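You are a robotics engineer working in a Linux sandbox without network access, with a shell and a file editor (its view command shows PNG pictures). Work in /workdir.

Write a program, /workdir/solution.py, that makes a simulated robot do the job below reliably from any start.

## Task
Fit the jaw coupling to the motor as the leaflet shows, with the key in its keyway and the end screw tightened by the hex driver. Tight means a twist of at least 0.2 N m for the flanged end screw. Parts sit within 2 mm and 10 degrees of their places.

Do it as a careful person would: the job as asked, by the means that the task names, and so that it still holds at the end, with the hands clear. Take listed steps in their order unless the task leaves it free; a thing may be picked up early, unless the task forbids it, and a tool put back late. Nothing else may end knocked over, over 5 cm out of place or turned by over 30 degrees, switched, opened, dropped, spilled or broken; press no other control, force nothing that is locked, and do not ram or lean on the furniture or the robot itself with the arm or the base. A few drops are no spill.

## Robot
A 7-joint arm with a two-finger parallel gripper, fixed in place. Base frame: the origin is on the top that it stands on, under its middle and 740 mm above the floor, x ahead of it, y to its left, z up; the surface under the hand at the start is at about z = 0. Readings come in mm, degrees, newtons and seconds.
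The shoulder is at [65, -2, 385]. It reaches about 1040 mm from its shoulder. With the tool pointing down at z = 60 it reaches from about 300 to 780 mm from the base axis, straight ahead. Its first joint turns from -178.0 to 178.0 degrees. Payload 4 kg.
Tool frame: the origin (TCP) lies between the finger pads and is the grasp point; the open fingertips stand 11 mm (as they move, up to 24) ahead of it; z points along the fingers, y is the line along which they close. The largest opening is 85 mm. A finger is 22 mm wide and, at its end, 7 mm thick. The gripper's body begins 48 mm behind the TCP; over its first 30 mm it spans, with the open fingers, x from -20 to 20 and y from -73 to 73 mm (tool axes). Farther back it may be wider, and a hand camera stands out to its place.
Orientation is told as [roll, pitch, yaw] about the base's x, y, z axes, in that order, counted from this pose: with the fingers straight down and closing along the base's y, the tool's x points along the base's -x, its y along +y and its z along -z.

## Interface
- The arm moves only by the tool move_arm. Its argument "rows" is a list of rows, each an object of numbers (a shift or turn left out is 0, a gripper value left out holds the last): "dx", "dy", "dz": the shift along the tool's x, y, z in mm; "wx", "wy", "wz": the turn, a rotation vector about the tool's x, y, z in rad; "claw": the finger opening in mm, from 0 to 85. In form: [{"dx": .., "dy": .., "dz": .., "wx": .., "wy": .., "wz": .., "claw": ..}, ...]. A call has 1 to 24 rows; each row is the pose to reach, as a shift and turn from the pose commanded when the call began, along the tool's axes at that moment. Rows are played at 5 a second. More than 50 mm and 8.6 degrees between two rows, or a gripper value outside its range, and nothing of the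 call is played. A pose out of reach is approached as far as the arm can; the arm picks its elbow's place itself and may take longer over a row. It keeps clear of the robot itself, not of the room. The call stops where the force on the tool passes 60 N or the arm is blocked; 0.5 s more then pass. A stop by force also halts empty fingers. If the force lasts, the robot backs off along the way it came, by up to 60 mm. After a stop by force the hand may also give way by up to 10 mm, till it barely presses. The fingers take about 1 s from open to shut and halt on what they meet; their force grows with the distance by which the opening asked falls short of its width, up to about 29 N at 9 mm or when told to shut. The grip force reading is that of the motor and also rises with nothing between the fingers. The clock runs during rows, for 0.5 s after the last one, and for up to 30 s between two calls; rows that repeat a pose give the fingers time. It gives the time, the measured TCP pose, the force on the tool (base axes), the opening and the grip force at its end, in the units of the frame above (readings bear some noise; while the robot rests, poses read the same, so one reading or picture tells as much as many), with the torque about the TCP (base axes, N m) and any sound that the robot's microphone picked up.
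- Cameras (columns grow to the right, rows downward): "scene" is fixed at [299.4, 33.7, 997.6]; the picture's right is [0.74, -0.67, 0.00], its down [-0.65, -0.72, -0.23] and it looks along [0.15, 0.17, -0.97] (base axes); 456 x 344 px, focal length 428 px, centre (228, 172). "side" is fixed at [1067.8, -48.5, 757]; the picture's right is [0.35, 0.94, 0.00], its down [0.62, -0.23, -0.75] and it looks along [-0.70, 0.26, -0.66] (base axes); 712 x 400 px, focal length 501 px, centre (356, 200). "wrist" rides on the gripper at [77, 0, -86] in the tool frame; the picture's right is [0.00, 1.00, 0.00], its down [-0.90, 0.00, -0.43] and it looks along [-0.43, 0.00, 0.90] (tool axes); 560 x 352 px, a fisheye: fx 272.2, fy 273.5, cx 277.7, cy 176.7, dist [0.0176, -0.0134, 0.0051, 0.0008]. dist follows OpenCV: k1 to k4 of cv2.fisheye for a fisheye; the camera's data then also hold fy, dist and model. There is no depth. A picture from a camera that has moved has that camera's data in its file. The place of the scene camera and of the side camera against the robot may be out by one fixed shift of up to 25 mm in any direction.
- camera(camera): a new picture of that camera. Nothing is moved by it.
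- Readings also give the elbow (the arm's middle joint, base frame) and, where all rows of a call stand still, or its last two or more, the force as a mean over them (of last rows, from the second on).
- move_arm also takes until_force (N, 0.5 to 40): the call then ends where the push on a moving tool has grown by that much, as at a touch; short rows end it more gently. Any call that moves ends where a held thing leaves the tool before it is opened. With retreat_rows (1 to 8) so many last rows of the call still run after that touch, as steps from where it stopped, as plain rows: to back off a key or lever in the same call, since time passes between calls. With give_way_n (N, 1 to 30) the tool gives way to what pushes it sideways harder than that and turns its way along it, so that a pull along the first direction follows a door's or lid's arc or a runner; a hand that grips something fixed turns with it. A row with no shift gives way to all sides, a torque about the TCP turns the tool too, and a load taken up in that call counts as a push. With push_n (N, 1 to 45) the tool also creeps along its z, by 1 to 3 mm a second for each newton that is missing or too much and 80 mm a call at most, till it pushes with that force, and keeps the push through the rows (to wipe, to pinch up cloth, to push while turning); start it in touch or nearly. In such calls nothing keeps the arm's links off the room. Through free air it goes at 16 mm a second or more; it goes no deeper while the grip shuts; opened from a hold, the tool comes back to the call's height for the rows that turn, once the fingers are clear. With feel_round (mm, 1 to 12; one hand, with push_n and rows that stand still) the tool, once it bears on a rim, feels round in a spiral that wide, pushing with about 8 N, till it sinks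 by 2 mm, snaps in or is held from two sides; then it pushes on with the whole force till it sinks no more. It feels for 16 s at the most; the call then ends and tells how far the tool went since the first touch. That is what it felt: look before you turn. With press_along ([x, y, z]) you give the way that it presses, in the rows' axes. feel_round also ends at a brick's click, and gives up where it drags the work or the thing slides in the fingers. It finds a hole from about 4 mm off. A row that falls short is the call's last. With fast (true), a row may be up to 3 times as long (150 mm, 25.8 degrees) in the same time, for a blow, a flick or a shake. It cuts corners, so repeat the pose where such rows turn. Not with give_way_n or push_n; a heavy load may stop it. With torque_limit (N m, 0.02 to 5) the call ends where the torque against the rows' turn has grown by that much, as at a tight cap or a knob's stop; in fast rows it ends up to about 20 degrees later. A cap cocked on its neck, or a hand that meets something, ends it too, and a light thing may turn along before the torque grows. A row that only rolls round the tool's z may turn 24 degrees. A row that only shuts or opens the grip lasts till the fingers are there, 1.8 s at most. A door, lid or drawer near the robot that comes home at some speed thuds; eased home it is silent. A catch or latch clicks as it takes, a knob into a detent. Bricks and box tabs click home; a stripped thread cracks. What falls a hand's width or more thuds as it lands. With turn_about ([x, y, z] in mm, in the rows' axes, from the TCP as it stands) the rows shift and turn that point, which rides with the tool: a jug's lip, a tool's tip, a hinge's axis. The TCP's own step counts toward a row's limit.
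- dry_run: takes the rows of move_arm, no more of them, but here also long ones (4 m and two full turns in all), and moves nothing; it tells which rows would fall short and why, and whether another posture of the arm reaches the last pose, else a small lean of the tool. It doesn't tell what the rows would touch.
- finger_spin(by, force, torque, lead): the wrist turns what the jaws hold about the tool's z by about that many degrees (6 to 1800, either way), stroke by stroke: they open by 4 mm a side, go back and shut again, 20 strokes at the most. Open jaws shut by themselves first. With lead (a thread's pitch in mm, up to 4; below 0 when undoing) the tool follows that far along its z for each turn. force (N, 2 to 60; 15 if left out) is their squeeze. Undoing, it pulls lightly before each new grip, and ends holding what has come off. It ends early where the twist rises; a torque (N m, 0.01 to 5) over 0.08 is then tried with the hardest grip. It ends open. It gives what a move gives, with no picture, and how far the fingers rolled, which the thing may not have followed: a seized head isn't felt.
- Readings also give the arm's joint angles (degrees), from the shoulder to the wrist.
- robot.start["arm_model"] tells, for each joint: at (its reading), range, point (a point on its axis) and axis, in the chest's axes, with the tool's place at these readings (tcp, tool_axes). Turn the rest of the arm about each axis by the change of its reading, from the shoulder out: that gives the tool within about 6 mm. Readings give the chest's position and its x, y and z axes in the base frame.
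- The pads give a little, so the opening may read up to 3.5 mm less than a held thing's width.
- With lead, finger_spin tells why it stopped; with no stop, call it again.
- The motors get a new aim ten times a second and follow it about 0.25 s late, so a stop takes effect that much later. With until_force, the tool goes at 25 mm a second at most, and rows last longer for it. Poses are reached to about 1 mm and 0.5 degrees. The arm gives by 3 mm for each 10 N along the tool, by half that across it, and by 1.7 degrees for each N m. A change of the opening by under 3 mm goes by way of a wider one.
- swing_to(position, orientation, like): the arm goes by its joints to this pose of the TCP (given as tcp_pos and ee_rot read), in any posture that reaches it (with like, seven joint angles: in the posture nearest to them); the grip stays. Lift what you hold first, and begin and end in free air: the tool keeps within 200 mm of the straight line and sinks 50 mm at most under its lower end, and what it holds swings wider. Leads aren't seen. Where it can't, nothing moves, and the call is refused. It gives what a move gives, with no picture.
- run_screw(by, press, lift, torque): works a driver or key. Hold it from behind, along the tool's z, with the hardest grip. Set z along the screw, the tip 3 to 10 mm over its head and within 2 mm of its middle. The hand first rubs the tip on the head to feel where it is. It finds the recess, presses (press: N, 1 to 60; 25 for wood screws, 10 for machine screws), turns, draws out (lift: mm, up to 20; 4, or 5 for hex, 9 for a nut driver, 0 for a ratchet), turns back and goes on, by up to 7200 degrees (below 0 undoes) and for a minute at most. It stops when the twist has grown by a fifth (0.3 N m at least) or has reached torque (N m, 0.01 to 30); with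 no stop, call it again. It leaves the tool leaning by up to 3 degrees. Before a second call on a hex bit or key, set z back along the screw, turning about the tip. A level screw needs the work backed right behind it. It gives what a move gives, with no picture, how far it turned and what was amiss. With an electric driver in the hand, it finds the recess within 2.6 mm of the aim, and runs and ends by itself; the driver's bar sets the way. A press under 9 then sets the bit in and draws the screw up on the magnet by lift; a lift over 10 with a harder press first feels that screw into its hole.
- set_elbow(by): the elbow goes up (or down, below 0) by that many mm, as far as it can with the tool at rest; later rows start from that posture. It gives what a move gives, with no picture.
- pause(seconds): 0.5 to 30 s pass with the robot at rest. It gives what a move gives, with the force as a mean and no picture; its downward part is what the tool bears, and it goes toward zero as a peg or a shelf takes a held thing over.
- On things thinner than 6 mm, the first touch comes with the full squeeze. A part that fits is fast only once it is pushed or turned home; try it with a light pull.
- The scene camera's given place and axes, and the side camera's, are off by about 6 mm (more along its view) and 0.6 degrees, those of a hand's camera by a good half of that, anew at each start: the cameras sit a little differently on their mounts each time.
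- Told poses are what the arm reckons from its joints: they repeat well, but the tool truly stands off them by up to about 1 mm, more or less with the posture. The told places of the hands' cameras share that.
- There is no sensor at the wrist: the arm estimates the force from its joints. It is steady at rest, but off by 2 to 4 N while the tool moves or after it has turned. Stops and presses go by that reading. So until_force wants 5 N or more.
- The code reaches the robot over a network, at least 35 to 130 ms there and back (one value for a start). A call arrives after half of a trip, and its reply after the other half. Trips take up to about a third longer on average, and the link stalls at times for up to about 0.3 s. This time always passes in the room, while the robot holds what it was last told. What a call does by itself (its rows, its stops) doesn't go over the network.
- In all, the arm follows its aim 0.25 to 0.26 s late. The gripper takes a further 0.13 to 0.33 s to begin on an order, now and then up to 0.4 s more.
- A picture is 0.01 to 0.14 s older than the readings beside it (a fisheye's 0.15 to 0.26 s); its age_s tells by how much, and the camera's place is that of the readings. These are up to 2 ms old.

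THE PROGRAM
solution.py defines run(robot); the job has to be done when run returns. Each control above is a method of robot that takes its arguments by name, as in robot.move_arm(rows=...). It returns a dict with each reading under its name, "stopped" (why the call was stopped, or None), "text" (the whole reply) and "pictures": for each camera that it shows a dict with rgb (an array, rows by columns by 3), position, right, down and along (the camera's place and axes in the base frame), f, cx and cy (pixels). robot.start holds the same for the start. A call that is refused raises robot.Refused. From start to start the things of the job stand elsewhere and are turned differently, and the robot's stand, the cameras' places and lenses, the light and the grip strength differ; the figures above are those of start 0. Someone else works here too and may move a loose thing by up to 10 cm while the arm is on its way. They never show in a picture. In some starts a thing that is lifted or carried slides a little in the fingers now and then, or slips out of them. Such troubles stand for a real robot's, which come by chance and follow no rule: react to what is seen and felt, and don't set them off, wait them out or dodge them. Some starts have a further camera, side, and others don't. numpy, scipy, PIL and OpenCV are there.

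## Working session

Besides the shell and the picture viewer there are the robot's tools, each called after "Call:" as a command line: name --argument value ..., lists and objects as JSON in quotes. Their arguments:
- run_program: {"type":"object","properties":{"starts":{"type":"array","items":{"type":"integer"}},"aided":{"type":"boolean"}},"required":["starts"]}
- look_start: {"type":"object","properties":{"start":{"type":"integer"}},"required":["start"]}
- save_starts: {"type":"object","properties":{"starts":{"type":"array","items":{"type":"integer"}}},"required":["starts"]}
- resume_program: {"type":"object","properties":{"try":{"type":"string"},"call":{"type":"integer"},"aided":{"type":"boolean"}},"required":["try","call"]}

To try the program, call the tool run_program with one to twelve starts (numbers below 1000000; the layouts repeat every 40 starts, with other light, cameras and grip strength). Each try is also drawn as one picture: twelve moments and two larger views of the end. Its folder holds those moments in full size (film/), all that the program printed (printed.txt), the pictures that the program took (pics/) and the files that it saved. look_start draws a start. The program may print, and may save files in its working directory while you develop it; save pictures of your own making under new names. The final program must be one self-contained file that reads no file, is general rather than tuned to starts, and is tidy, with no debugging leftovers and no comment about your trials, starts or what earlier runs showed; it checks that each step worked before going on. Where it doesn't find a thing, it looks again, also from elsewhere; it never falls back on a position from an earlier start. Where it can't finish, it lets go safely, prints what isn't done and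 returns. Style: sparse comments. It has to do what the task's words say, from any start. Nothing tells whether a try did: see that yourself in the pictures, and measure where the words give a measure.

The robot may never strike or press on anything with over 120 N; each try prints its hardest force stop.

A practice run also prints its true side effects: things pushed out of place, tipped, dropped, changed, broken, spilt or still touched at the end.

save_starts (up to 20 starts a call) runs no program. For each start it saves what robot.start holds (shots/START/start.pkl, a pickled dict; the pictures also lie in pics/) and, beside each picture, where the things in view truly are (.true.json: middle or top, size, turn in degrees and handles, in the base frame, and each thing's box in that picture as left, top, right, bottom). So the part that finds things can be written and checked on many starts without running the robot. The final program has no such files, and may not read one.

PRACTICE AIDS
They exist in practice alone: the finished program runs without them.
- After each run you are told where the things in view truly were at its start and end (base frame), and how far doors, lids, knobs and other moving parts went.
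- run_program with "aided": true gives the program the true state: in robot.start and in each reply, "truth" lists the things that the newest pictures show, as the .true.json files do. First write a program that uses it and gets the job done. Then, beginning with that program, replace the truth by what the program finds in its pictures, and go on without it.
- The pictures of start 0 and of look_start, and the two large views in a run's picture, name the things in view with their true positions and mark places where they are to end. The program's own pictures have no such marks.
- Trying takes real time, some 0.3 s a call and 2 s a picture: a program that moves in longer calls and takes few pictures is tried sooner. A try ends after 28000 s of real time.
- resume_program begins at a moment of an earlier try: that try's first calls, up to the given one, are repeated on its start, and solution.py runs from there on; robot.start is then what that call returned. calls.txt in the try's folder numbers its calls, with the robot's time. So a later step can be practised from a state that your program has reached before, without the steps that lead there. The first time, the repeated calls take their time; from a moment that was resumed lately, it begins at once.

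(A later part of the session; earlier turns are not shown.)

```bash
cd /workdir/dev && wc -l src/*.py && cat mk.sh && cat src/0_head.py src/1_shape.py src/2_things.py
```

```text
   84 src/0_head.py
  129 src/1_shape.py
  116 src/2_things.py
  194 src/3_view.py
  288 src/4_find.py
  157 src/5_arm.py
  170 src/6_bench.py
  327 src/7_hands.py
  102 src/8_job.py
  276 src/9_screw.py
 1843 total
#!/bin/sh
cd /workdir; if [ "$1" = final ]; then cat dev/src/*.py > solution.py; else cat dev/src/*.py dev/debug.py $1 > solution.py; fi; python3 -m py_compile solution.py && wc -l solution.py
"""Fits a jaw coupling to a motor: hub, key, end screw, spider, pump hub. Units: mm, degrees, N."""
from dataclasses import dataclass
from functools import lru_cache, partial
from itertools import islice, product
from typing import Callable

import cv2
import numpy as np
from scipy.ndimage import median_filter, uniform_filter
from scipy.optimize import least_squares
from scipy.spatial import ConvexHull
from scipy.spatial.distance import cdist
from scipy.spatial.transform import Rotation

X, Y, Z = np.eye(3)
inv = np.linalg.inv
norm = np.linalg.norm


class Trouble(Exception):
    """A step did not work."""


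# ---------------------------------------------------------------- geometry

def wrap(angle, period=360):
    return (angle + period / 2) % period - period / 2


def heading(v):
    return np.degrees(np.arctan2(v[1], v[0]))


def radial(angle):
    a = np.radians(angle)
    return np.stack([np.cos(a), np.sin(a), 0 * a], -1)


def shift(x=0.0, y=0.0, z=0.0):
    T = np.eye(4)
    T[:3, 3] = x, y, z
    return T


def turn(axis, angle):
    T = np.eye(4)
    T[:3, :3] = cv2.Rodrigues(np.asarray(axis, float) * np.radians(angle))[0]
    return T


def upright(x, y, z=0.0, yaw=0.0):
    return shift(x, y, z) @ turn(Z, yaw)


def nudge(x):
    return shift(*x[:3]) @ turn(x[3:6], 1)


def apply(T, points):
    return np.asarray(points, float) @ T[:3, :3].T + T[:3, 3]


def angle_between(a, b):
    return np.degrees(np.arccos(np.clip(a @ b / (norm(a) * norm(b)), -1, 1)))


def turned(A, B):
    return np.degrees(Rotation.from_matrix(A[:3, :3].T @ B[:3, :3]).magnitude())


def hand_frame(pose):
    """pose is x, y, z, yaw, tilt. The fingers close level; a positive tilt lowers the camera's side."""
    return upright(*pose[:4]) @ turn(Y, 180 - pose[4])


def hand_pose(T):
    yaw = heading(T[:3, 1]) - 90
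    return np.r_[T[:3, 3], yaw, np.degrees(np.arctan2(T[:3, 2] @ radial(yaw), -T[2, 2]))]


def fingertip(width):
    """How far the fingertips stand ahead of the TCP."""
    return np.sqrt(57.15 ** 2 - (width / 2 - 5) ** 2) - 32.1


# ---------------------------------------------------------------- shapes

def box(x0, x1, y0, y1):
    return np.array([(x1, y1), (x0, y1), (x0, y0), (x1, y0)], float)


def square(half):
    return box(-half, half, -half, half)


def polygon(radius, corners, start=0.0):
    return radius * radial(start + np.arange(corners) * 360 / corners)[:, :2]


def rotated(outline, angle):
    return np.asarray(outline, float) @ turn(Z, angle)[:2, :2].T


def at_height(outline, z):
    return np.c_[outline, np.full(len(outline), z)]


class Shape:
    """Convex pieces for hiding and for clearance, and the edges that show in a picture."""

    def __init__(self, spacing):
        self.spacing, self.skin = spacing, 0.3
        self.hulls, self.pieces, self.rounds = [], [], []
        self.points, self.edges = np.zeros((0, 3)), np.zeros((0, 6))

    def _along(self, a, b):
        a, b = np.array(a, float), np.array(b, float)
        n = int(norm(b - a) / self.spacing) + 1
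        return np.c_[a + (b - a) * (np.arange(n)[:, None] + 1) / (n + 1), np.tile((b - a) / norm(b - a), (n, 1))]

    def edge(self, *corners):
        self.edges = np.vstack([self.edges] + [self._along(a, b) for a, b in zip(corners, corners[1:])])

    def rim(self, outline, z):
        self.edge(*at_height(np.vstack([outline, outline[:1]]), z))

    def circle(self, radius, z, start=0, end=360):
        n = int(np.radians(end - start) * max(radius / self.spacing, 1.6)) + 1
        angles = start + (end - start) * (np.arange(n) + 0.5) / n
        self.edges = np.vstack([self.edges, np.c_[radius * radial(angles) + z * Z, radial(angles + 90)]])

    def solid(self, bottom, top):
        corners = np.vstack([bottom, top])
        self.hulls.append(np.unique(ConvexHull(corners).equations.round(4), axis=0))
        pairs = [*zip(bottom, top), *zip(corners, np.vstack([np.roll(bottom, 1, 0), np.roll(top, 1, 0)]))]
        self.pieces.append(np.vstack([corners] + [self._along(a, b)[:, :3] for a, b in pairs]))
        self.points = np.vstack(self.pieces)

    def prism(self, outline, low, high, show=''):
        """show names the edges that count in a picture: t(op), b(ottom), s(ides)."""
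        self.solid(at_height(outline, low), at_height(outline, high))
        for z in [high] * ('t' in show) + [low] * ('b' in show):
            self.rim(outline, z)
        for x, y in outline if 's' in show else ():
            self.edge((x, y, low), (x, y, high))

    def disc(self, radius, low, high, show=''):
        self.prism(polygon(radius, 16), low, high)
        for z in [high] * ('t' in show) + [low] * ('b' in show):
            self.circle(radius, z)
        if 's' in show:
            self.rounds.append((radius, low, high))

    def taper(self, radius, z, end_radius, end):
        self.solid(at_height(polygon(radius, 16), z), at_height(polygon(end_radius, 16), end))
        self.circle(end_radius, end)

    @property
    def middle(self):
        return Z * self.points[:, 2].max() / 2

    def distance(self, points):
        return np.min([(points @ h[:, :3].T + h[:, 3]).max(1) for h in self.hulls], axis=0)

    def hides(self, points, eye):
        hidden = np.zeros(len(points), bool)
        for h in self.hulls:
            here = points @ h[:, :3].T + h[:, 3] + self.skin
            slope = h[:, :3] @ eye + h[:, 3] + self.skin - here + 1e-9
            crossing = -here / slope
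            hidden |= np.where(slope < 0, crossing, 0).max(1).clip(0) < np.where(slope > 0, crossing, 1).min(1).clip(None, 1)
        return hidden

    def seen_from(self, eye):
        edges = [self.edges]
        for radius, low, high in self.rounds:
            if norm(eye[:2]) > radius + 1:
                half = np.degrees(np.arccos(radius / norm(eye[:2])))
                for foot in radius * radial(heading(eye) + np.array([-half, half])):
                    edges.append(self._along(foot + low * Z, foot + high * Z))
        edges = np.vstack(edges)
        return edges[~self.hides(edges[:, :3], eye)]


def clearance(shape, T, others):
    """The least distance, up to 30, between the shape at T and the others."""
    points, gap = apply(T, shape.points), 30.0
    for other, place in others:
        local = apply(inv(place), points)
        local = local[((local > other.points.min(0) - 45) & (local < other.points.max(0) + 45)).all(1)]
        if len(local):
            gap = min(gap, other.distance(local).min(), shape.distance(apply(inv(T) @ place, other.points)).min())
    return gap


@lru_cache(maxsize=None)
def hand_shape(width):
    s = Shape(9)
    pad, tip = width / 2, fingertip(width)
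    for side in (1, -1):
        def slab(half, *outline):
            s.solid(*([(x, side * y, z) for y, z in outline] for x in (-half, half)))

        slab(11, (pad, tip), (pad + 7, tip), (pad + 7, tip - 38), (pad, tip - 38))
        slab(11, (pad + 7, tip - 6), (pad + 13, tip - 9), (pad + 14, tip - 38), (pad + 7, tip - 38))
        slab(20, (pad + 1, tip - 38), (pad + 27, tip - 36), (max(pad + 31, 60), tip - 55), (73 - (85 - width) * 0.1, -62),
             (73 - (85 - width) * 0.1, -100), (6, -100), (6, -72))
    s.disc(45, -140, -75)
    s.disc(48, -350, -135)
    s.prism(box(40, 108, -17, 17), -125, -76)
    s.prism(box(35, 80, -47, 47), -190, -140)
    return s


# ---------------------------------------------------------------- the things, each upright on z = 0

SHAFT_TOP = 143.5


def motor_shape():
    """The keyway faces -y, away from the terminal box."""
    s = Shape(4)
    s.prism(square(65.4), 0, 6, 't')
    s.disc(50, 6, 96)
    s.prism(box(-25, 25, 44, 72), 36, 79)
    s.prism(square(48.2), 95, 112, 't')
    s.prism(square(44.25), 112, 116.1, 't')
    s.disc(30.2, 116, 116.9, 't')
    s.disc(9.5, 117, SHAFT_TOP)
    s.circle(9.5, SHAFT_TOP, -60, 240)
    s.circle(3.2, SHAFT_TOP)
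    return s


def add_jaws(s, first, root, end):
    """Three jaws that reach from the height root to the height end."""
    for k in range(3):
        middle = first + 120 * k
        corners = np.vstack([27.5 * radial(middle + np.array([-14, 14])), 17 * radial(middle + np.array([14, -14]))])
        s.prism(corners[:, :2], min(root, end), max(root, end), 's')
        s.edge(*(corners[[1, 2, 3, 0]] + end * Z))
        s.circle(27.3, end, middle - 13, middle + 13)
        s.circle(27.4, root, middle + 14, middle + 106)


def hub_shape():
    s = Shape(2)
    s.disc(27.5, 0, 25, 'bs')
    s.circle(9.8, 25, -65, 245)
    s.edge(*at_height([(3.6, -9.2), (3.6, -12.7), (-3.6, -12.7), (-3.6, -9.2)], 25))
    add_jaws(s, 90, 25, 39)
    return s


def pump_hub_shape():
    s = Shape(2)
    s.disc(27.5, 14, 39, 'ts')
    s.circle(8.5, 39)
    add_jaws(s, 30, 14, 0)
    return s


def spider_shape():
    s = Shape(2)
    s.disc(15.2, 0, 15)
    s.circle(12.7, 15)
    arm = [(14.8, -3.8), (20.5, -5.0), (26.2, -4.8), (26.2, 4.8), (20.5, 5.0), (14.8, 3.8)]
    for k in range(6):
        s.prism(rotated(arm, 60 * k), 0, 15)
        for z in (0, 15):
            s.edge(*at_height(rotated(arm, 60 * k), z))
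    return s


def key_shape():
    s = Shape(1.2)
    s.prism(square(3), 0, 24, 'tbs')
    return s


def screw_shape():
    s = Shape(1.5)
    s.disc(3, 0, 15, 'bs')
    s.disc(12, 15, 16.5, 't')
    s.disc(5, 16.5, 22.5, 'ts')
    s.circle(2.7, 22.5)
    return s


def driver_shape():
    s = Shape(2)
    s.disc(2.7, 0, 68, 'bs')
    s.disc(11.95, 74, 129, 'tbs')
    s.taper(11.95, 74, 7.8, 68)
    s.taper(11.95, 129, 9.2, 134.3)
    return s


def stand_shape():
    s = Shape(3)
    s.prism(box(-135, 25, -22.5, 22.5), 0, 12, 't')
    s.disc(8.5, 12, 34, 'ts')
    return s


def leaflet_shape():
    """A card that leans back toward +y."""
    s = Shape(12)
    s.solid(*([(x, -100, 0), (x, 97, 0), (x, 45, 270)] for x in (-215, 215)))
    s.edge((-210, 48, 265), (-210, -96, 5), (210, -96, 5), (210, 48, 265))
    s.skin = 8
    return s


def plinth_shape():
    """The robot's own base plate and camera pole."""
    s = Shape(12)
    s.prism(box(-95, 118, -180, 220), 66, 100)
    s.prism(polygon(32, 8) + [-55, 190], 100, 700)
    s.prism(polygon(55, 8) + [60, 0], 100, 400)
    return s


MOTOR, LEAFLET, PLINTH, STAND = motor_shape(), leaflet_shape(), plinth_shape(), stand_shape()
HUB, KEY, SCREW, SPIDER, PUMP, DRIVER = hub_shape(), key_shape(), screw_shape(), spider_shape(), pump_hub_shape(), driver_shape()
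DRIVER_TIP = Shape(0.5)
DRIVER_TIP.disc(2.6, 0, 10, 'bs')
ELBOW_ROOM = Shape(12)
ELBOW_ROOM.solid(at_height(polygon(55, 12), 0), at_height(polygon(115, 12), 100))
```

```bash
cd /workdir/dev && cat src/3_view.py src/4_find.py
```

```text
# ---------------------------------------------------------------- pictures

class View:
    """One picture of the wrist camera, with the hand's pose and opening at that moment."""

    def __init__(self, picture, hand, width, mount):
        self.hand, self.width = hand, width
        axes = np.array([picture['right'], picture['down'], picture['along']], float).T
        u, _, vt = np.linalg.svd(axes)
        self.told = shift(*picture['position'])
        self.told[:3, :3] = u @ vt
        self.remount(mount)
        self.focal = np.array([picture['f'], picture.get('fy', picture['f'])])
        self.centre = np.array([picture['cx'], picture['cy']])
        self.dist = picture.get('dist') if picture.get('model') == 'fisheye' else None
        rgb = np.asarray(picture['rgb'], np.float32)
        rgb = cv2.GaussianBlur(rgb, (0, 0), 0.7)
        self.planes = rgb @ np.float32([[0.33, 0.33, 0.33], [0, 1, -1], [0.8, -0.8, 0]]).T
        self.light = cv2.GaussianBlur(self.planes[..., 0], (0, 0), 2) + 40
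        gx, gy = (cv2.Sobel(self.planes, -1, *d, scale=1 / 8) / self.light[..., None] for d in ((1, 0), (0, 1)))
        self.tensor = np.dstack([(gx * gx).sum(2), (gx * gy).sum(2), (gy * gy).sum(2)])
        self.colours = self._colours(np.log(rgb + 12))
        around = cv2.medianBlur(rgb.round().astype(np.uint8), 17) + np.float32(12)
        self.colours['speck'] = (norm(np.log((rgb + 12) / around), axis=2) / 0.3).clip(0, 1)
        self.clear = self._clear()

    def remount(self, mount):
        self.camera = self.told @ nudge(mount)
        self.eye = self.camera[:3, 3]

    def project(self, points):
        q = (np.asarray(points, float) - self.eye) @ self.camera[:3, :3]
        r = np.hypot(q[..., 0], q[..., 1]) + 1e-9
        t = np.arctan2(r, q[..., 2])
        if self.dist is None:
            d = np.tan(np.minimum(t, 1.5))
        else:
            d = t * np.polyval([*self.dist[::-1], 1], np.minimum(t, 1.3) ** 2)
        return q[..., :2] * (d / r)[..., None] * self.focal + self.centre

    @staticmethod
    def _colours(log):
        """How much each pixel looks like each colour, judged against the wood of the bench."""
        red, green, blue = np.moveaxis(log, 2, 0)
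        warm, yellow = red - green, green - blue
        lit = (green > 4.3) & (warm > 0.05)
        count, bins = np.histogram(yellow[lit], 50, (0.2, 0.7))
        count = np.convolve(count, [1, 2, 3, 2, 1], 'same')
        level = bins[np.flatnonzero(count >= 0.4 * count.max())[-1]] - 0.02
        wood = lit & (abs(yellow - level) < 0.05)
        if wood.sum() < 500:
            wood, level = lit, 0.36
        yellow = yellow - level
        warm, light = warm - np.median(warm[wood]), green - np.median(green[wood])

        def ramp(v, low, high):
            return np.clip((v - low) / (high - low), 0, 1).astype(np.float32)

        hot = ramp(warm, 0.18, 0.32)
        cold = ramp(-yellow, 0.42, 0.56)
        pale = ramp(-yellow, 0.07, 0.17)
        dark = ramp(-light, 0.55, 0.85) * (1 - hot) * (1 - cold)
        return {'red': hot * ramp(warm * 0.3 - yellow, 0.0, 0.15), 'orange': hot * ramp(yellow, 0.0, 0.15), 'blue': cold,
                'dark': dark, 'grey': pale * (1 - hot) * (1 - cold),
                'wood': (1 - pale) * (1 - hot) * ramp(light, -1.1, -0.8)}

    def _clear(self):
        clear = np.zeros_like(self.light)
        cv2.circle(clear, tuple(map(int, self.centre)), int(self.focal[0]), 1, -1)
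        clear[:3] = clear[-16:] = clear[:, :3] = clear[:, -3:] = 0
        return self.without(clear, [apply(self.hand, p) for p in hand_shape(round(self.width)).pieces[:6]])

    def without(self, mask, pieces):
        mask = mask.copy()
        for points in pieces:
            points = points[(points - self.eye) @ self.camera[:3, 2] > 0]
            if len(points):
                cv2.fillPoly(mask, [cv2.convexHull(self.project(points).round().astype(np.int32))], 0)
        return cv2.erode(mask, np.ones((5, 5)))

    def shows(self, uv):
        """Whether these pixels lie in the picture and beside the gripper."""
        return self.sample(self.clear, uv) > 0.99

    @staticmethod
    def sample(image, uv):
        flat = uv.reshape(-1, 2).astype(np.float32)
        grid = np.resize(flat, (len(flat) // 1000 + 1, 1000, 2))
        out = cv2.remap(image, grid, None, cv2.INTER_LINEAR, borderMode=cv2.BORDER_REPLICATE)
        return out.reshape(-1, *image.shape[2:])[:len(flat)].reshape(*uv.shape[:-1], *image.shape[2:])

    def trace(self, edges, T):
        """Pixels and unit normals of edges, for one pose T or a stack of them."""
        R, t = np.swapaxes(T[..., :3, :3], -1, -2), T[..., None, :3, 3]
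        uv = self.project(edges[:, :3] @ R + t)
        along = self.project((edges[:, :3] + 0.2 * edges[:, 3:]) @ R + t) - uv
        return uv, along[..., ::-1] * [-1, 1] / (norm(along, axis=-1, keepdims=True) + 1e-9)

    def edges_of(self, shape, T, others=()):
        edges = shape.seen_from(apply(inv(T), self.eye))
        points = apply(T, edges[:, :3])
        ok = self.shows(self.project(points))
        for other, place in others:
            ok &= ~other.hides(apply(inv(place), points), apply(inv(place), self.eye))
        return edges[ok]

    def support(self, edges, T):
        """From 0 to 1 for each edge point: how clearly the picture has an edge there, running that way."""
        uv, n = self.trace(edges, T)
        return self.clarity(self.sample(self.tensor, uv), n)

    @staticmethod
    def clarity(tensor, n):
        xx, xy, yy = np.moveaxis(tensor, -1, 0)
        across = xx * n[..., 0] ** 2 + 2 * xy * n[..., 0] * n[..., 1] + yy * n[..., 1] ** 2
        clean = (2 * across - xx - yy).clip(0) ** 2 / (xx + yy + 1e-9)
        return clean / (clean + 0.022 ** 2)

    def match(self, edges, T, reach):
        """The picture's edge nearest to each edge point: its pixel, normal and weight."""
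        uv, n = self.trace(edges, T)
        steps = np.arange(-reach - 1, reach + 1.1, 0.25)
        lines = uv[:, None] + steps[:, None] * n[:, None]
        profile = sum(self.sample(self.planes, lines + k * n[:, None, ::-1] * [1, -1]) for k in (-1, 0, 1)) / 3
        slope = norm(profile[:, 4:] - profile[:, :-4], axis=2) / self.sample(self.light, uv)[:, None]
        middle, steps = slope[:, 2:-2], steps[4:-4]
        peak = (middle >= slope[:, 1:-3]) & (middle >= slope[:, 3:-1])
        value = peak * np.sqrt(middle) * np.exp(-0.5 * (steps / reach) ** 2)
        best, rows = value.argmax(1), np.arange(len(uv))
        left, top, right = (slope[rows, best + k] for k in (0, 2, 4))
        offset = steps[best] + (0.25 * (right - left) / (2 * top - left - right + 1e-6)).clip(-0.25, 0.25)
        return uv + offset[:, None] * n, n, (value[rows, best] > 0) * ((top - 0.012) / 0.04).clip(0, 1)

    def novelty(self, before, points):
        """From 0 to 1 for each pixel: how much it has changed since a view of those points from nearly the same place."""
        warp = np.linalg.lstsq(np.c_[before.project(points), np.ones(len(points))], self.project(points), rcond=None)[0]
        old, near = cv2.warpAffine(before.planes, warp.T, self.light.shape[::-1]), np.ones((3, 3))
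        gain = median_filter((self.planes[::8, ::8, 0] + 1) / (old[::8, ::8, 0] + 1), 15)
        old *= cv2.resize(gain, old.shape[1::-1])[..., None]
        beyond = np.maximum(self.planes - cv2.dilate(old, near), cv2.erode(old, near) - self.planes).clip(0)
        changed = ((norm(beyond, axis=2) / self.light - 0.03) / 0.06).clip(0, 1)
        return cv2.dilate(changed, np.ones((5, 5))) * self.clear


def fit(shape, views, place, spread, reaches=(3, 2, 1.5, 1.2), others=()):
    """The parameters x, near zero by about spread, for which the shape at place(x, view) lies on the views' edges."""
    spread = np.array(spread, float)
    x = np.zeros(len(spread))
    for reach in reaches:
        seen = [(v, e, v.match(e, place(x, v), reach)) for v in views if len(e := v.edges_of(shape, place(x, v), others))]
        if not seen:
            break

        def misses(x):
            return np.concatenate([((v.project(apply(place(x, v), e[:, :3])) - m[0]) * m[1]).sum(1) for v, e, m in seen])

        r = misses(x)
        trust = np.concatenate([m[2] * 40 / max(m[2].sum(), 40) for _, _, m in seen])
        J = np.stack([misses(x + d) - r for d in np.eye(len(x)) * 0.01], 1) / 0.01
        for _ in range(4):
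            w = trust / (1 + (r / (0.4 * reach)) ** 2) ** 2
            step = np.linalg.solve(J.T @ (J * w[:, None]) + np.diag(spread ** -2), -J.T @ (w * r) - x / spread ** 2)
            x, r = x + step, r + J @ step
    return x


def agreement(shape, views, poses, others=()):
    """The mean support of the shape's edges, for each of a stack of poses that are all near the first."""
    total, count = np.zeros(len(poses)), 0
    for v in views:
        edges = v.edges_of(shape, poses[0], others)
        if len(edges):
            total, count = total + v.support(edges, poses).sum(1), count + len(edges)
    return total / max(count, 8)


def scan(shape, views, T, span, step, yaws=(0,), others=()):
    """The best of the poses on a level grid round T and at those turns about the vertical, with its agreement."""
    ticks = np.r_[0, np.arange(step, span + 1e-6, step), -np.arange(step, span + 1e-6, step)]
    best = (-1, T)
    for yaw in yaws:
        poses = np.tile(turn(Z, yaw) @ T, (len(ticks) ** 2, 1, 1))
        poses[:, :3, 3] = T[:3, 3] + [(x, y, 0) for x, y in product(ticks, ticks)]
        score = agreement(shape, views, poses, others)
        if score.max() > best[0]:
            best = score.max(), poses[score.argmax()]
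    return best


def slid(T, x, y, yaw=0.0, z=0.0):
    """T moved along the bench and turned about its own upright."""
    return upright(*(T[:3, 3] + [x, y, z]), yaw) @ shift(*-T[:3, 3]) @ T



# ---------------------------------------------------------------- finding things

class Plan:
    """A patch of the bench seen from above: what the views show on level planes over it, known things left out."""

    def __init__(self, views, centre, half, step, others=()):
        self.views, self.step = views, step
        ticks = np.arange(-half, half + step / 2, step)
        self.xy = np.stack(np.meshgrid(ticks, ticks), -1) + centre[:2]
        self.masks = [v.without(v.clear, [apply(T, p) for shape, T in others for p in shape.pieces]) for v in views]
        self.pixels = {}

    def mean(self, colour, z, kernel):
        """The mean of a colour under the kernel round each spot, over the views that show it."""
        if z not in self.pixels:
            points = np.dstack([self.xy, np.full(self.xy.shape[:2], z)])
            pixels = [v.project(points).astype(np.float32) for v in self.views]
            self.pixels[z] = [(uv, View.sample(mask, uv)) for mask, uv in zip(self.masks, pixels)]
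        total = sum(View.sample(v.colours[colour], uv) * ok for v, (uv, ok) in zip(self.views, self.pixels[z]))
        count = sum(ok for _, ok in self.pixels[z])
        kernel = (kernel / kernel.sum()).astype(np.float32)
        total, count = (cv2.filter2D(a, -1, kernel, borderType=cv2.BORDER_CONSTANT) for a in (total, count))
        return total.clip(0) / np.maximum(count, 0.2 * len(self.views) + 0.4)

    def offsets(self, reach):
        n = int(reach / self.step) + 1
        return np.mgrid[-n:n + 1, -n:n + 1][::-1].transpose(1, 2, 0) * self.step

    def ring(self, colour, z, inner, outer):
        r = norm(self.offsets(outer), axis=-1)
        return self.mean(colour, z, (r >= inner) & (r <= outer))

    def patch(self, colour, z, outline, yaw):
        local = rotated(self.offsets(norm(outline, axis=1).max()), -yaw)
        return self.mean(colour, z, ((local >= outline.min(0)) & (local <= outline.max(0))).all(-1))

    def peaks(self, score, apart, least, most=4):
        score, found = score.copy(), []
        while len(found) < most and score.max() > least:
            at = np.unravel_index(score.argmax(), score.shape)
            found.append((float(score[at]), self.xy[at]))
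            score[norm(self.xy - self.xy[at], axis=-1) < apart] = 0
        return found


def motor_spots(views, centre):
    plan = Plan(views, centre, 450, 5)
    score = plan.ring('grey', 116, 0, 44) * (1 - plan.ring('wood', 8, 0, 58)) * plan.ring('wood', 50, 105, 130) ** 2
    return plan.peaks(score, 80, 0.25)


def find_leaflet(views, centre, others):
    plan, best = Plan(views, centre, 600, 8, others), (0.3, None)
    for yaw in range(0, 360, 6):
        card = plan.patch('grey', 0, box(-205, 205, -90, -40), yaw) * plan.patch('grey', 100, box(-205, 205, -45, -20), yaw)
        beside = sum(plan.patch('wood', 0, box(x - 20, x + 20, -110, -60), yaw) for x in (-240, 240))
        score = card * plan.patch('wood', 0, box(-205, 205, -135, -103), yaw) * (beside + 0.5) / 2.5
        for value, xy in plan.peaks(score, 1, best[0], 1):
            best = value, upright(*xy, 0, yaw)
    if best[1] is None:
        return None
    T = scan(LEAFLET, views, best[1], 16, 2, (0, -1.5, 1.5, -3, 3, -4.5, 4.5), others)[1]
    return slid(T, *fit(LEAFLET, views, lambda x, v: slid(T, *x), [4, 4, 2], (5, 3, 2), others))


def find_stand(views, centre, others):
    plan, best = Plan(views, centre, 440, 4, others), (0.35, None)
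    for yaw in range(0, 360, 6):
        block = plan.patch('blue', 12, box(-133, 23, -20, 20), yaw) - plan.patch('blue', 12, box(-150, 40, -37, 37), yaw) / 2
        score = block * (1 + plan.ring('blue', 34, 0, 8) / 4 + plan.ring('orange', 110, 0, 10) / 2)
        for value, xy in plan.peaks(score, 1, best[0], 1):
            best = value, upright(*xy, 0, yaw)
    if best[1] is None:
        return None
    ways = best[1], best[1] @ upright(-110, 0, 0, 180)
    T = max((scan(STAND, views, T, 6, 1.5, (-4, -2, 0, 2, 4), others) for T in ways), key=lambda r: r[0])[1]
    return slid(T, *fit(STAND, views, lambda x, v: slid(T, *x), [3, 3, 2], others=others))


def calibrate(views, motor):
    """The error of the camera's mounting, and the motor's pose, that bring the views of the motor into accord."""
    def place(x, v):
        return v.camera @ inv(v.told @ nudge(x[:6])) @ slid(motor, *x[6:])

    points, spread = MOTOR.edges[::10, :3], np.array([4, 4, 4, 0.5, 0.5, 0.5, 9, 9, 3])
    near = [(v, v.project(apply(scan(MOTOR, [v], motor, 12, 1)[1], points))) for v in views[:5]]
    rough = least_squares(lambda x: np.r_[np.ravel([v.project(apply(place(x, v), points)) - uv for v, uv in near]) / 10, x / spread],
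                          np.zeros(9)).x
    x = rough + fit(MOTOR, views, lambda x, v: place(rough + x, v), spread, (5, 3, 2, 1.5, 1.2, 1.2))
    for v in views:
        v.remount(x[:6])
    turns = [slid(motor, x[6], x[7], x[8] + a) for a in (0, 90, 180, 270)]
    terminal_box = [(side, 57, 88) for side in (-10, 0, 10)]
    return x[:6], max(turns, key=lambda T: sum(View.sample(v.colours['blue'], v.project(apply(T, terminal_box))).sum() for v in views[:5]))


def hub_look(p):
    return p.ring('grey', 25, 12, 25) * (1 - p.ring('dark', 25, 12, 25)) * p.ring('wood', 20, 38, 48)


def key_look(p):
    standing = sum(p.ring('speck', z, 0, 2.6) for z in (6, 14, 22)) / 3 * (0.3 + p.ring('grey', 24, 0, 2.6)).clip(0, 1)
    lying = p.ring('speck', 6, 0, 2.6) * p.ring('grey', 6, 0, 2.6)
    return np.maximum(standing, lying) * (1 - p.ring('grey', 10, 14, 19)) ** 3 * p.ring('wood', 10, 14, 19)


def screw_look(p):
    return np.maximum(p.ring('grey', 14, 0, 9), p.ring('dark', 14, 0, 9)) * p.ring('wood', 14, 17, 25) ** 2


def spider_look(p):
    return 1.4 * p.ring('red', 15, 12, 24) * (1 - p.ring('red', 15, 0, 9)) * p.ring('wood', 10, 32, 42)


def pump_look(p):
    return p.ring('dark', 39, 10, 25) * p.ring('wood', 30, 40, 50)


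def driver_look(p):
    standing = p.ring('orange', 110, 0, 9) * p.ring('orange', 85, 0, 9) * (1 - p.ring('orange', 110, 45, 60))
    lying = p.ring('orange', 14, 0, 8) * (0.6 + p.ring('orange', 14, 8, 28)).clip(0, 1) * (1 - p.ring('orange', 14, 45, 60))
    return np.maximum(standing, lying)


@dataclass(eq=False)
class Part:
    name: str
    shape: Shape
    look: Callable        # how much each spot of a Plan looks like the part
    period: int           # the turn about its axis after which it looks the same; 0 if round
    fallen: tuple         # the tilts, other than upright, at which it can rest
    grip: tuple           # height of the pinch, how far the fingertips pass it, width
    faces: range          # the directions in which the fingers may close on it
    seat: tuple = ()      # its place on the motor: y, z
    entry: float = 0.0    # height of its foot where it meets the assembly
    release: float = 0.0  # height of its foot where the fingers let go
    ease: float = 8.0     # how much they open then
    play: float = 2.6     # how far above its seat it may seem to stand


MOTOR_HUB = Part('motor hub', HUB, hub_look, 360, (90, 180), (12, 9, 54), range(15, 360, 30), (0, 119.5), 143.5, 119.5)
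SHAFT_KEY = Part('key', KEY, key_look, 90, (90,), (21, 4, 6), range(0, 360, 90), (-9.4, 119), 144.5, 138.5, 3.6, 5)
END_SCREW = Part('end screw', SCREW, screw_look, 0, (57, 141, 180), (20, 3, 9), range(0, 360, 15), (0, 135.7), 143.5, 137, 5, 5)
COUPLING_SPIDER = Part('spider', SPIDER, spider_look, 60, (90,), (11.5, 4, 53), range(0, 360, 60), (0, 144.5), 158.5, 151.5)
PUMP_HUB = Part('pump hub', PUMP, pump_look, 120, (90, 180), (25, 9, 54), range(15, 360, 30), (0, 145), 159.5, 145)
HEX_DRIVER = Part('hex driver', DRIVER, driver_look, 0, (90,), (95, 4, 23), range(0, 360, 15))
FLANGE_GRIP = 15.7, 3, 24
PARTS = MOTOR_HUB, PUMP_HUB, COUPLING_SPIDER, END_SCREW, SHAFT_KEY
REVERSIBLE = SHAFT_KEY, COUPLING_SPIDER


def tilt_of(T):
    return angle_between(T[:3, 2], Z)


def grounded(shape, T):
    """T moved so that the shape rests on the bench with its middle over the origin."""
    return shift(*-apply(T, shape.middle)[:2], -apply(T, shape.points)[:, 2].min()) @ T


def reversed_pose(shape, T):
    return T @ shift(*2 * shape.middle) @ turn(X, 180)


def right_way_up(part, T):
    return reversed_pose(part.shape, T) if part in REVERSIBLE and tilt_of(T) > 135 else T


def refine(part, views, T, others):
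    in_stand = part is HEX_DRIVER and tilt_of(T) < 20
    spread = [2, 2, 8 if part.period or 20 < tilt_of(T) < 160 else 0.01, 0.01 if in_stand else 0.6]
    return slid(T, *fit(part.shape, views, lambda x, v: slid(T, *x), spread, others=others))


def matches(part, views, xy, tilt, others):
    """How well the part, resting at that tilt near xy, agrees with the views, and its pose."""
    rest = grounded(part.shape, turn(Y, tilt))
    if part is HEX_DRIVER:
        rest = shift(-35 * (tilt > 0), 0, 4 * (tilt == 0)) @ rest
    yaws = np.arange(0, (part.period or 1) if tilt % 180 == 0 else 180 if part in REVERSIBLE else 360, 10)
    T = max((scan(part.shape, views, upright(*xy, 0, a) @ rest, 7.5, 1.5, others=others) for a in yaws), key=lambda r: r[0])[1]
    if tilt == 90 and part in (MOTOR_HUB, PUMP_HUB):
        T = max((T @ turn(Z, spin) for spin in range(0, 120, 5)), key=lambda S: agreement(part.shape, views, S[None], others)[0])
    T = refine(part, views, T, others)
    return agreement(part.shape, views, T[None], others)[0], T


def locate(part, views, centre, half, others, known=None):
    """The part's pose within that distance of the centre, or None. known is its tilt, if that is not in question."""
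    rests = list(zip((0, *part.fallen), (1, 0.95, 0.85, 0.8)))
    if known is not None:
        rests = [(min((0, *part.fallen), key=lambda tilt: abs(tilt - known)), 1)]
    masks = [other for other in others if part is not HEX_DRIVER or other[0] in (LEAFLET, SPIDER)]
    plan, best = Plan(views, centre, half, 2.5, masks), (0.17, None)
    for likeness, xy in plan.peaks(part.look(plan), 20, 0.3, 3):
        near = sorted(views, key=lambda v: norm(v.eye[:2] - xy) - 1000 * v.shows(v.project([[*xy, 10]]))[0])[:5]
        for tilt, odds in rests:
            if likeness * odds > best[0]:
                value, T = matches(part, near, xy, tilt, others)
                best = max(best, (likeness * odds * value, T), key=lambda r: r[0])
    return best[1]


def like(part, T, old):
    """Of the poses that look the same as T, the one nearest to old."""
    same = [T @ turn(Z, a) for a in np.arange(0, 360, part.period or 2)]
    if part in REVERSIBLE:
        same += [reversed_pose(part.shape, S) for S in same]
    return min(same, key=lambda S: turned(S, old))


# ---------------------------------------------------------------- finding a part that has fallen on the motor

def directions(step, most=180):
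    """Pairs of tilt and heading that lie about that many degrees apart."""
    return [(tilt, yaw) for tilt in range(0, most + 1, step)
            for yaw in np.linspace(0, 360, int(360 / step * np.sin(np.radians(tilt))) + 1, endpoint=False)]


def block(centre, step, *counts):
    return centre + step * np.stack(np.meshgrid(*(np.arange(-n, n + 1) for n in counts), indexing='ij'), -1)


def changed_spots(shape, views, news, motor, former):
    """Where about the motor the views agree that something of the shape's size has changed, other than at its former place."""
    grid = block(apply(motor, 108 * Z), 3, 42, 42, 35)
    shown = np.sort([View.sample(new, v.project(grid)) for v, new in zip(views, news)], axis=0)[-3:].prod(0)
    shown[MOTOR.distance(apply(inv(motor), grid.reshape(-1, 3))).reshape(shown.shape) < -1] = 0
    size = np.ptp(shape.points, axis=0).prod() ** (1 / 3)
    score = uniform_filter(shown, round(size / 3), mode='constant') * (norm(grid - former, axis=-1) > 20 + size)
    for _ in range(4):
        if score.max() > 0.15:
            spot = grid[np.unravel_index(score.argmax(), score.shape)]
            score[norm(grid - spot, axis=-1) < 15 + size / 2] = 0
            yield spot


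def vote(part, views, news, spot):
    """The poses near the spot, at any tilt, in which the part's edges meet the most new edges of the views."""
    shape, step, slack = part.shape, 1.5, 10
    reach = int(norm(shape.points - shape.middle, axis=1).max() / step) + 2
    grid = block(spot, step, *[reach + slack] * 3)
    ways = np.array([(turn(Z, yaw) @ turn(Y, tilt))[:3, 2] for tilt, yaw in directions(22, 90)])
    evidence = np.zeros((len(ways), *grid.shape[:3]), np.float32)
    for v, new in zip(views, news):
        uv = v.project(grid)
        for volume, normal in zip(evidence, v.trace(np.c_[0 * ways, ways], shift(*spot))[1]):
            volume += View.sample(cv2.dilate(v.clarity(v.tensor, np.float32(normal)) * new, np.ones((3, 3))), uv) / len(views)
    found, n = [], 2 * slack + 1
    for tilt, spin in product(range(0, 181, 10), range(0, min(part.period, 120) or 1, 10)):
        lean = turn(Y, tilt) @ turn(Z, spin) @ shift(*-shape.middle)
        edges = shape.seen_from(apply(inv(lean), 200 * Z))
        some = edges[::len(edges) // 70 + 1]
        for T in (turn(Z, yaw) @ lean for t, yaw in directions(10, 90 if part in REVERSIBLE else 180) if t == tilt):
            cells = (apply(T, some[:, :3]) / step).round().astype(int) + reach
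            kinds = abs(some[:, 3:] @ T[:3, :3].T @ ways.T).argmax(1)
            total = sum(evidence[k, x:x + n, y:y + n, z:z + n] for k, (x, y, z) in zip(kinds, cells))
            offset = step * (np.array(np.unravel_index(total.argmax(), total.shape)) - slack)
            found.append(((total.max() / len(some) - 0.25) * len(edges), shift(*spot + offset) @ T))
    return [T for _, T in sorted(found, key=lambda f: -f[0])[:12]]


def settle(part, views, T, others):
    """T fitted to the views, free to move and turn in every way."""
    def place(x, v):
        return T @ shift(*part.shape.middle) @ nudge(x) @ shift(*-part.shape.middle)

    return place(fit(part.shape, views, place, [2, 2, 2, 6, 6, 6 if part.period else 0.01], (4, 3, 2, 1.5, 1.2), others), None)


def rummage(part, views, before, motor, former, others):
    """The pose of a part that has come to rest anyhow on or against the motor since the views before, or None."""
    news = [v.novelty(old, apply(motor, MOTOR.edges[:, :3])) for v, old in zip(views, before)]

    def worth(T):
        seen = [(v, new, e) for v, new in zip(views, news) if len(e := v.edges_of(part.shape, T, others))]
        return sum((v.support(e, T) * View.sample(new, v.trace(e, T)[0]) - 0.33).sum() for v, new, e in seen) / len(views)

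    poses = [motor @ upright(0, *part.seat)] if part.seat else []
    poses += [T for spot in changed_spots(part.shape, views, news, motor, former) for T in vote(part, views, news, spot)]
    if not poses:
        return None
    T = max((settle(part, views, T, others) for T in poses), key=worth)
    if part is MOTOR_HUB:
        T = max((T @ turn(Z, spin) for spin in (0, 120, 240)), key=worth)
    return right_way_up(part, T) if worth(T) > 0.04 * len(part.shape.edges) else None
```

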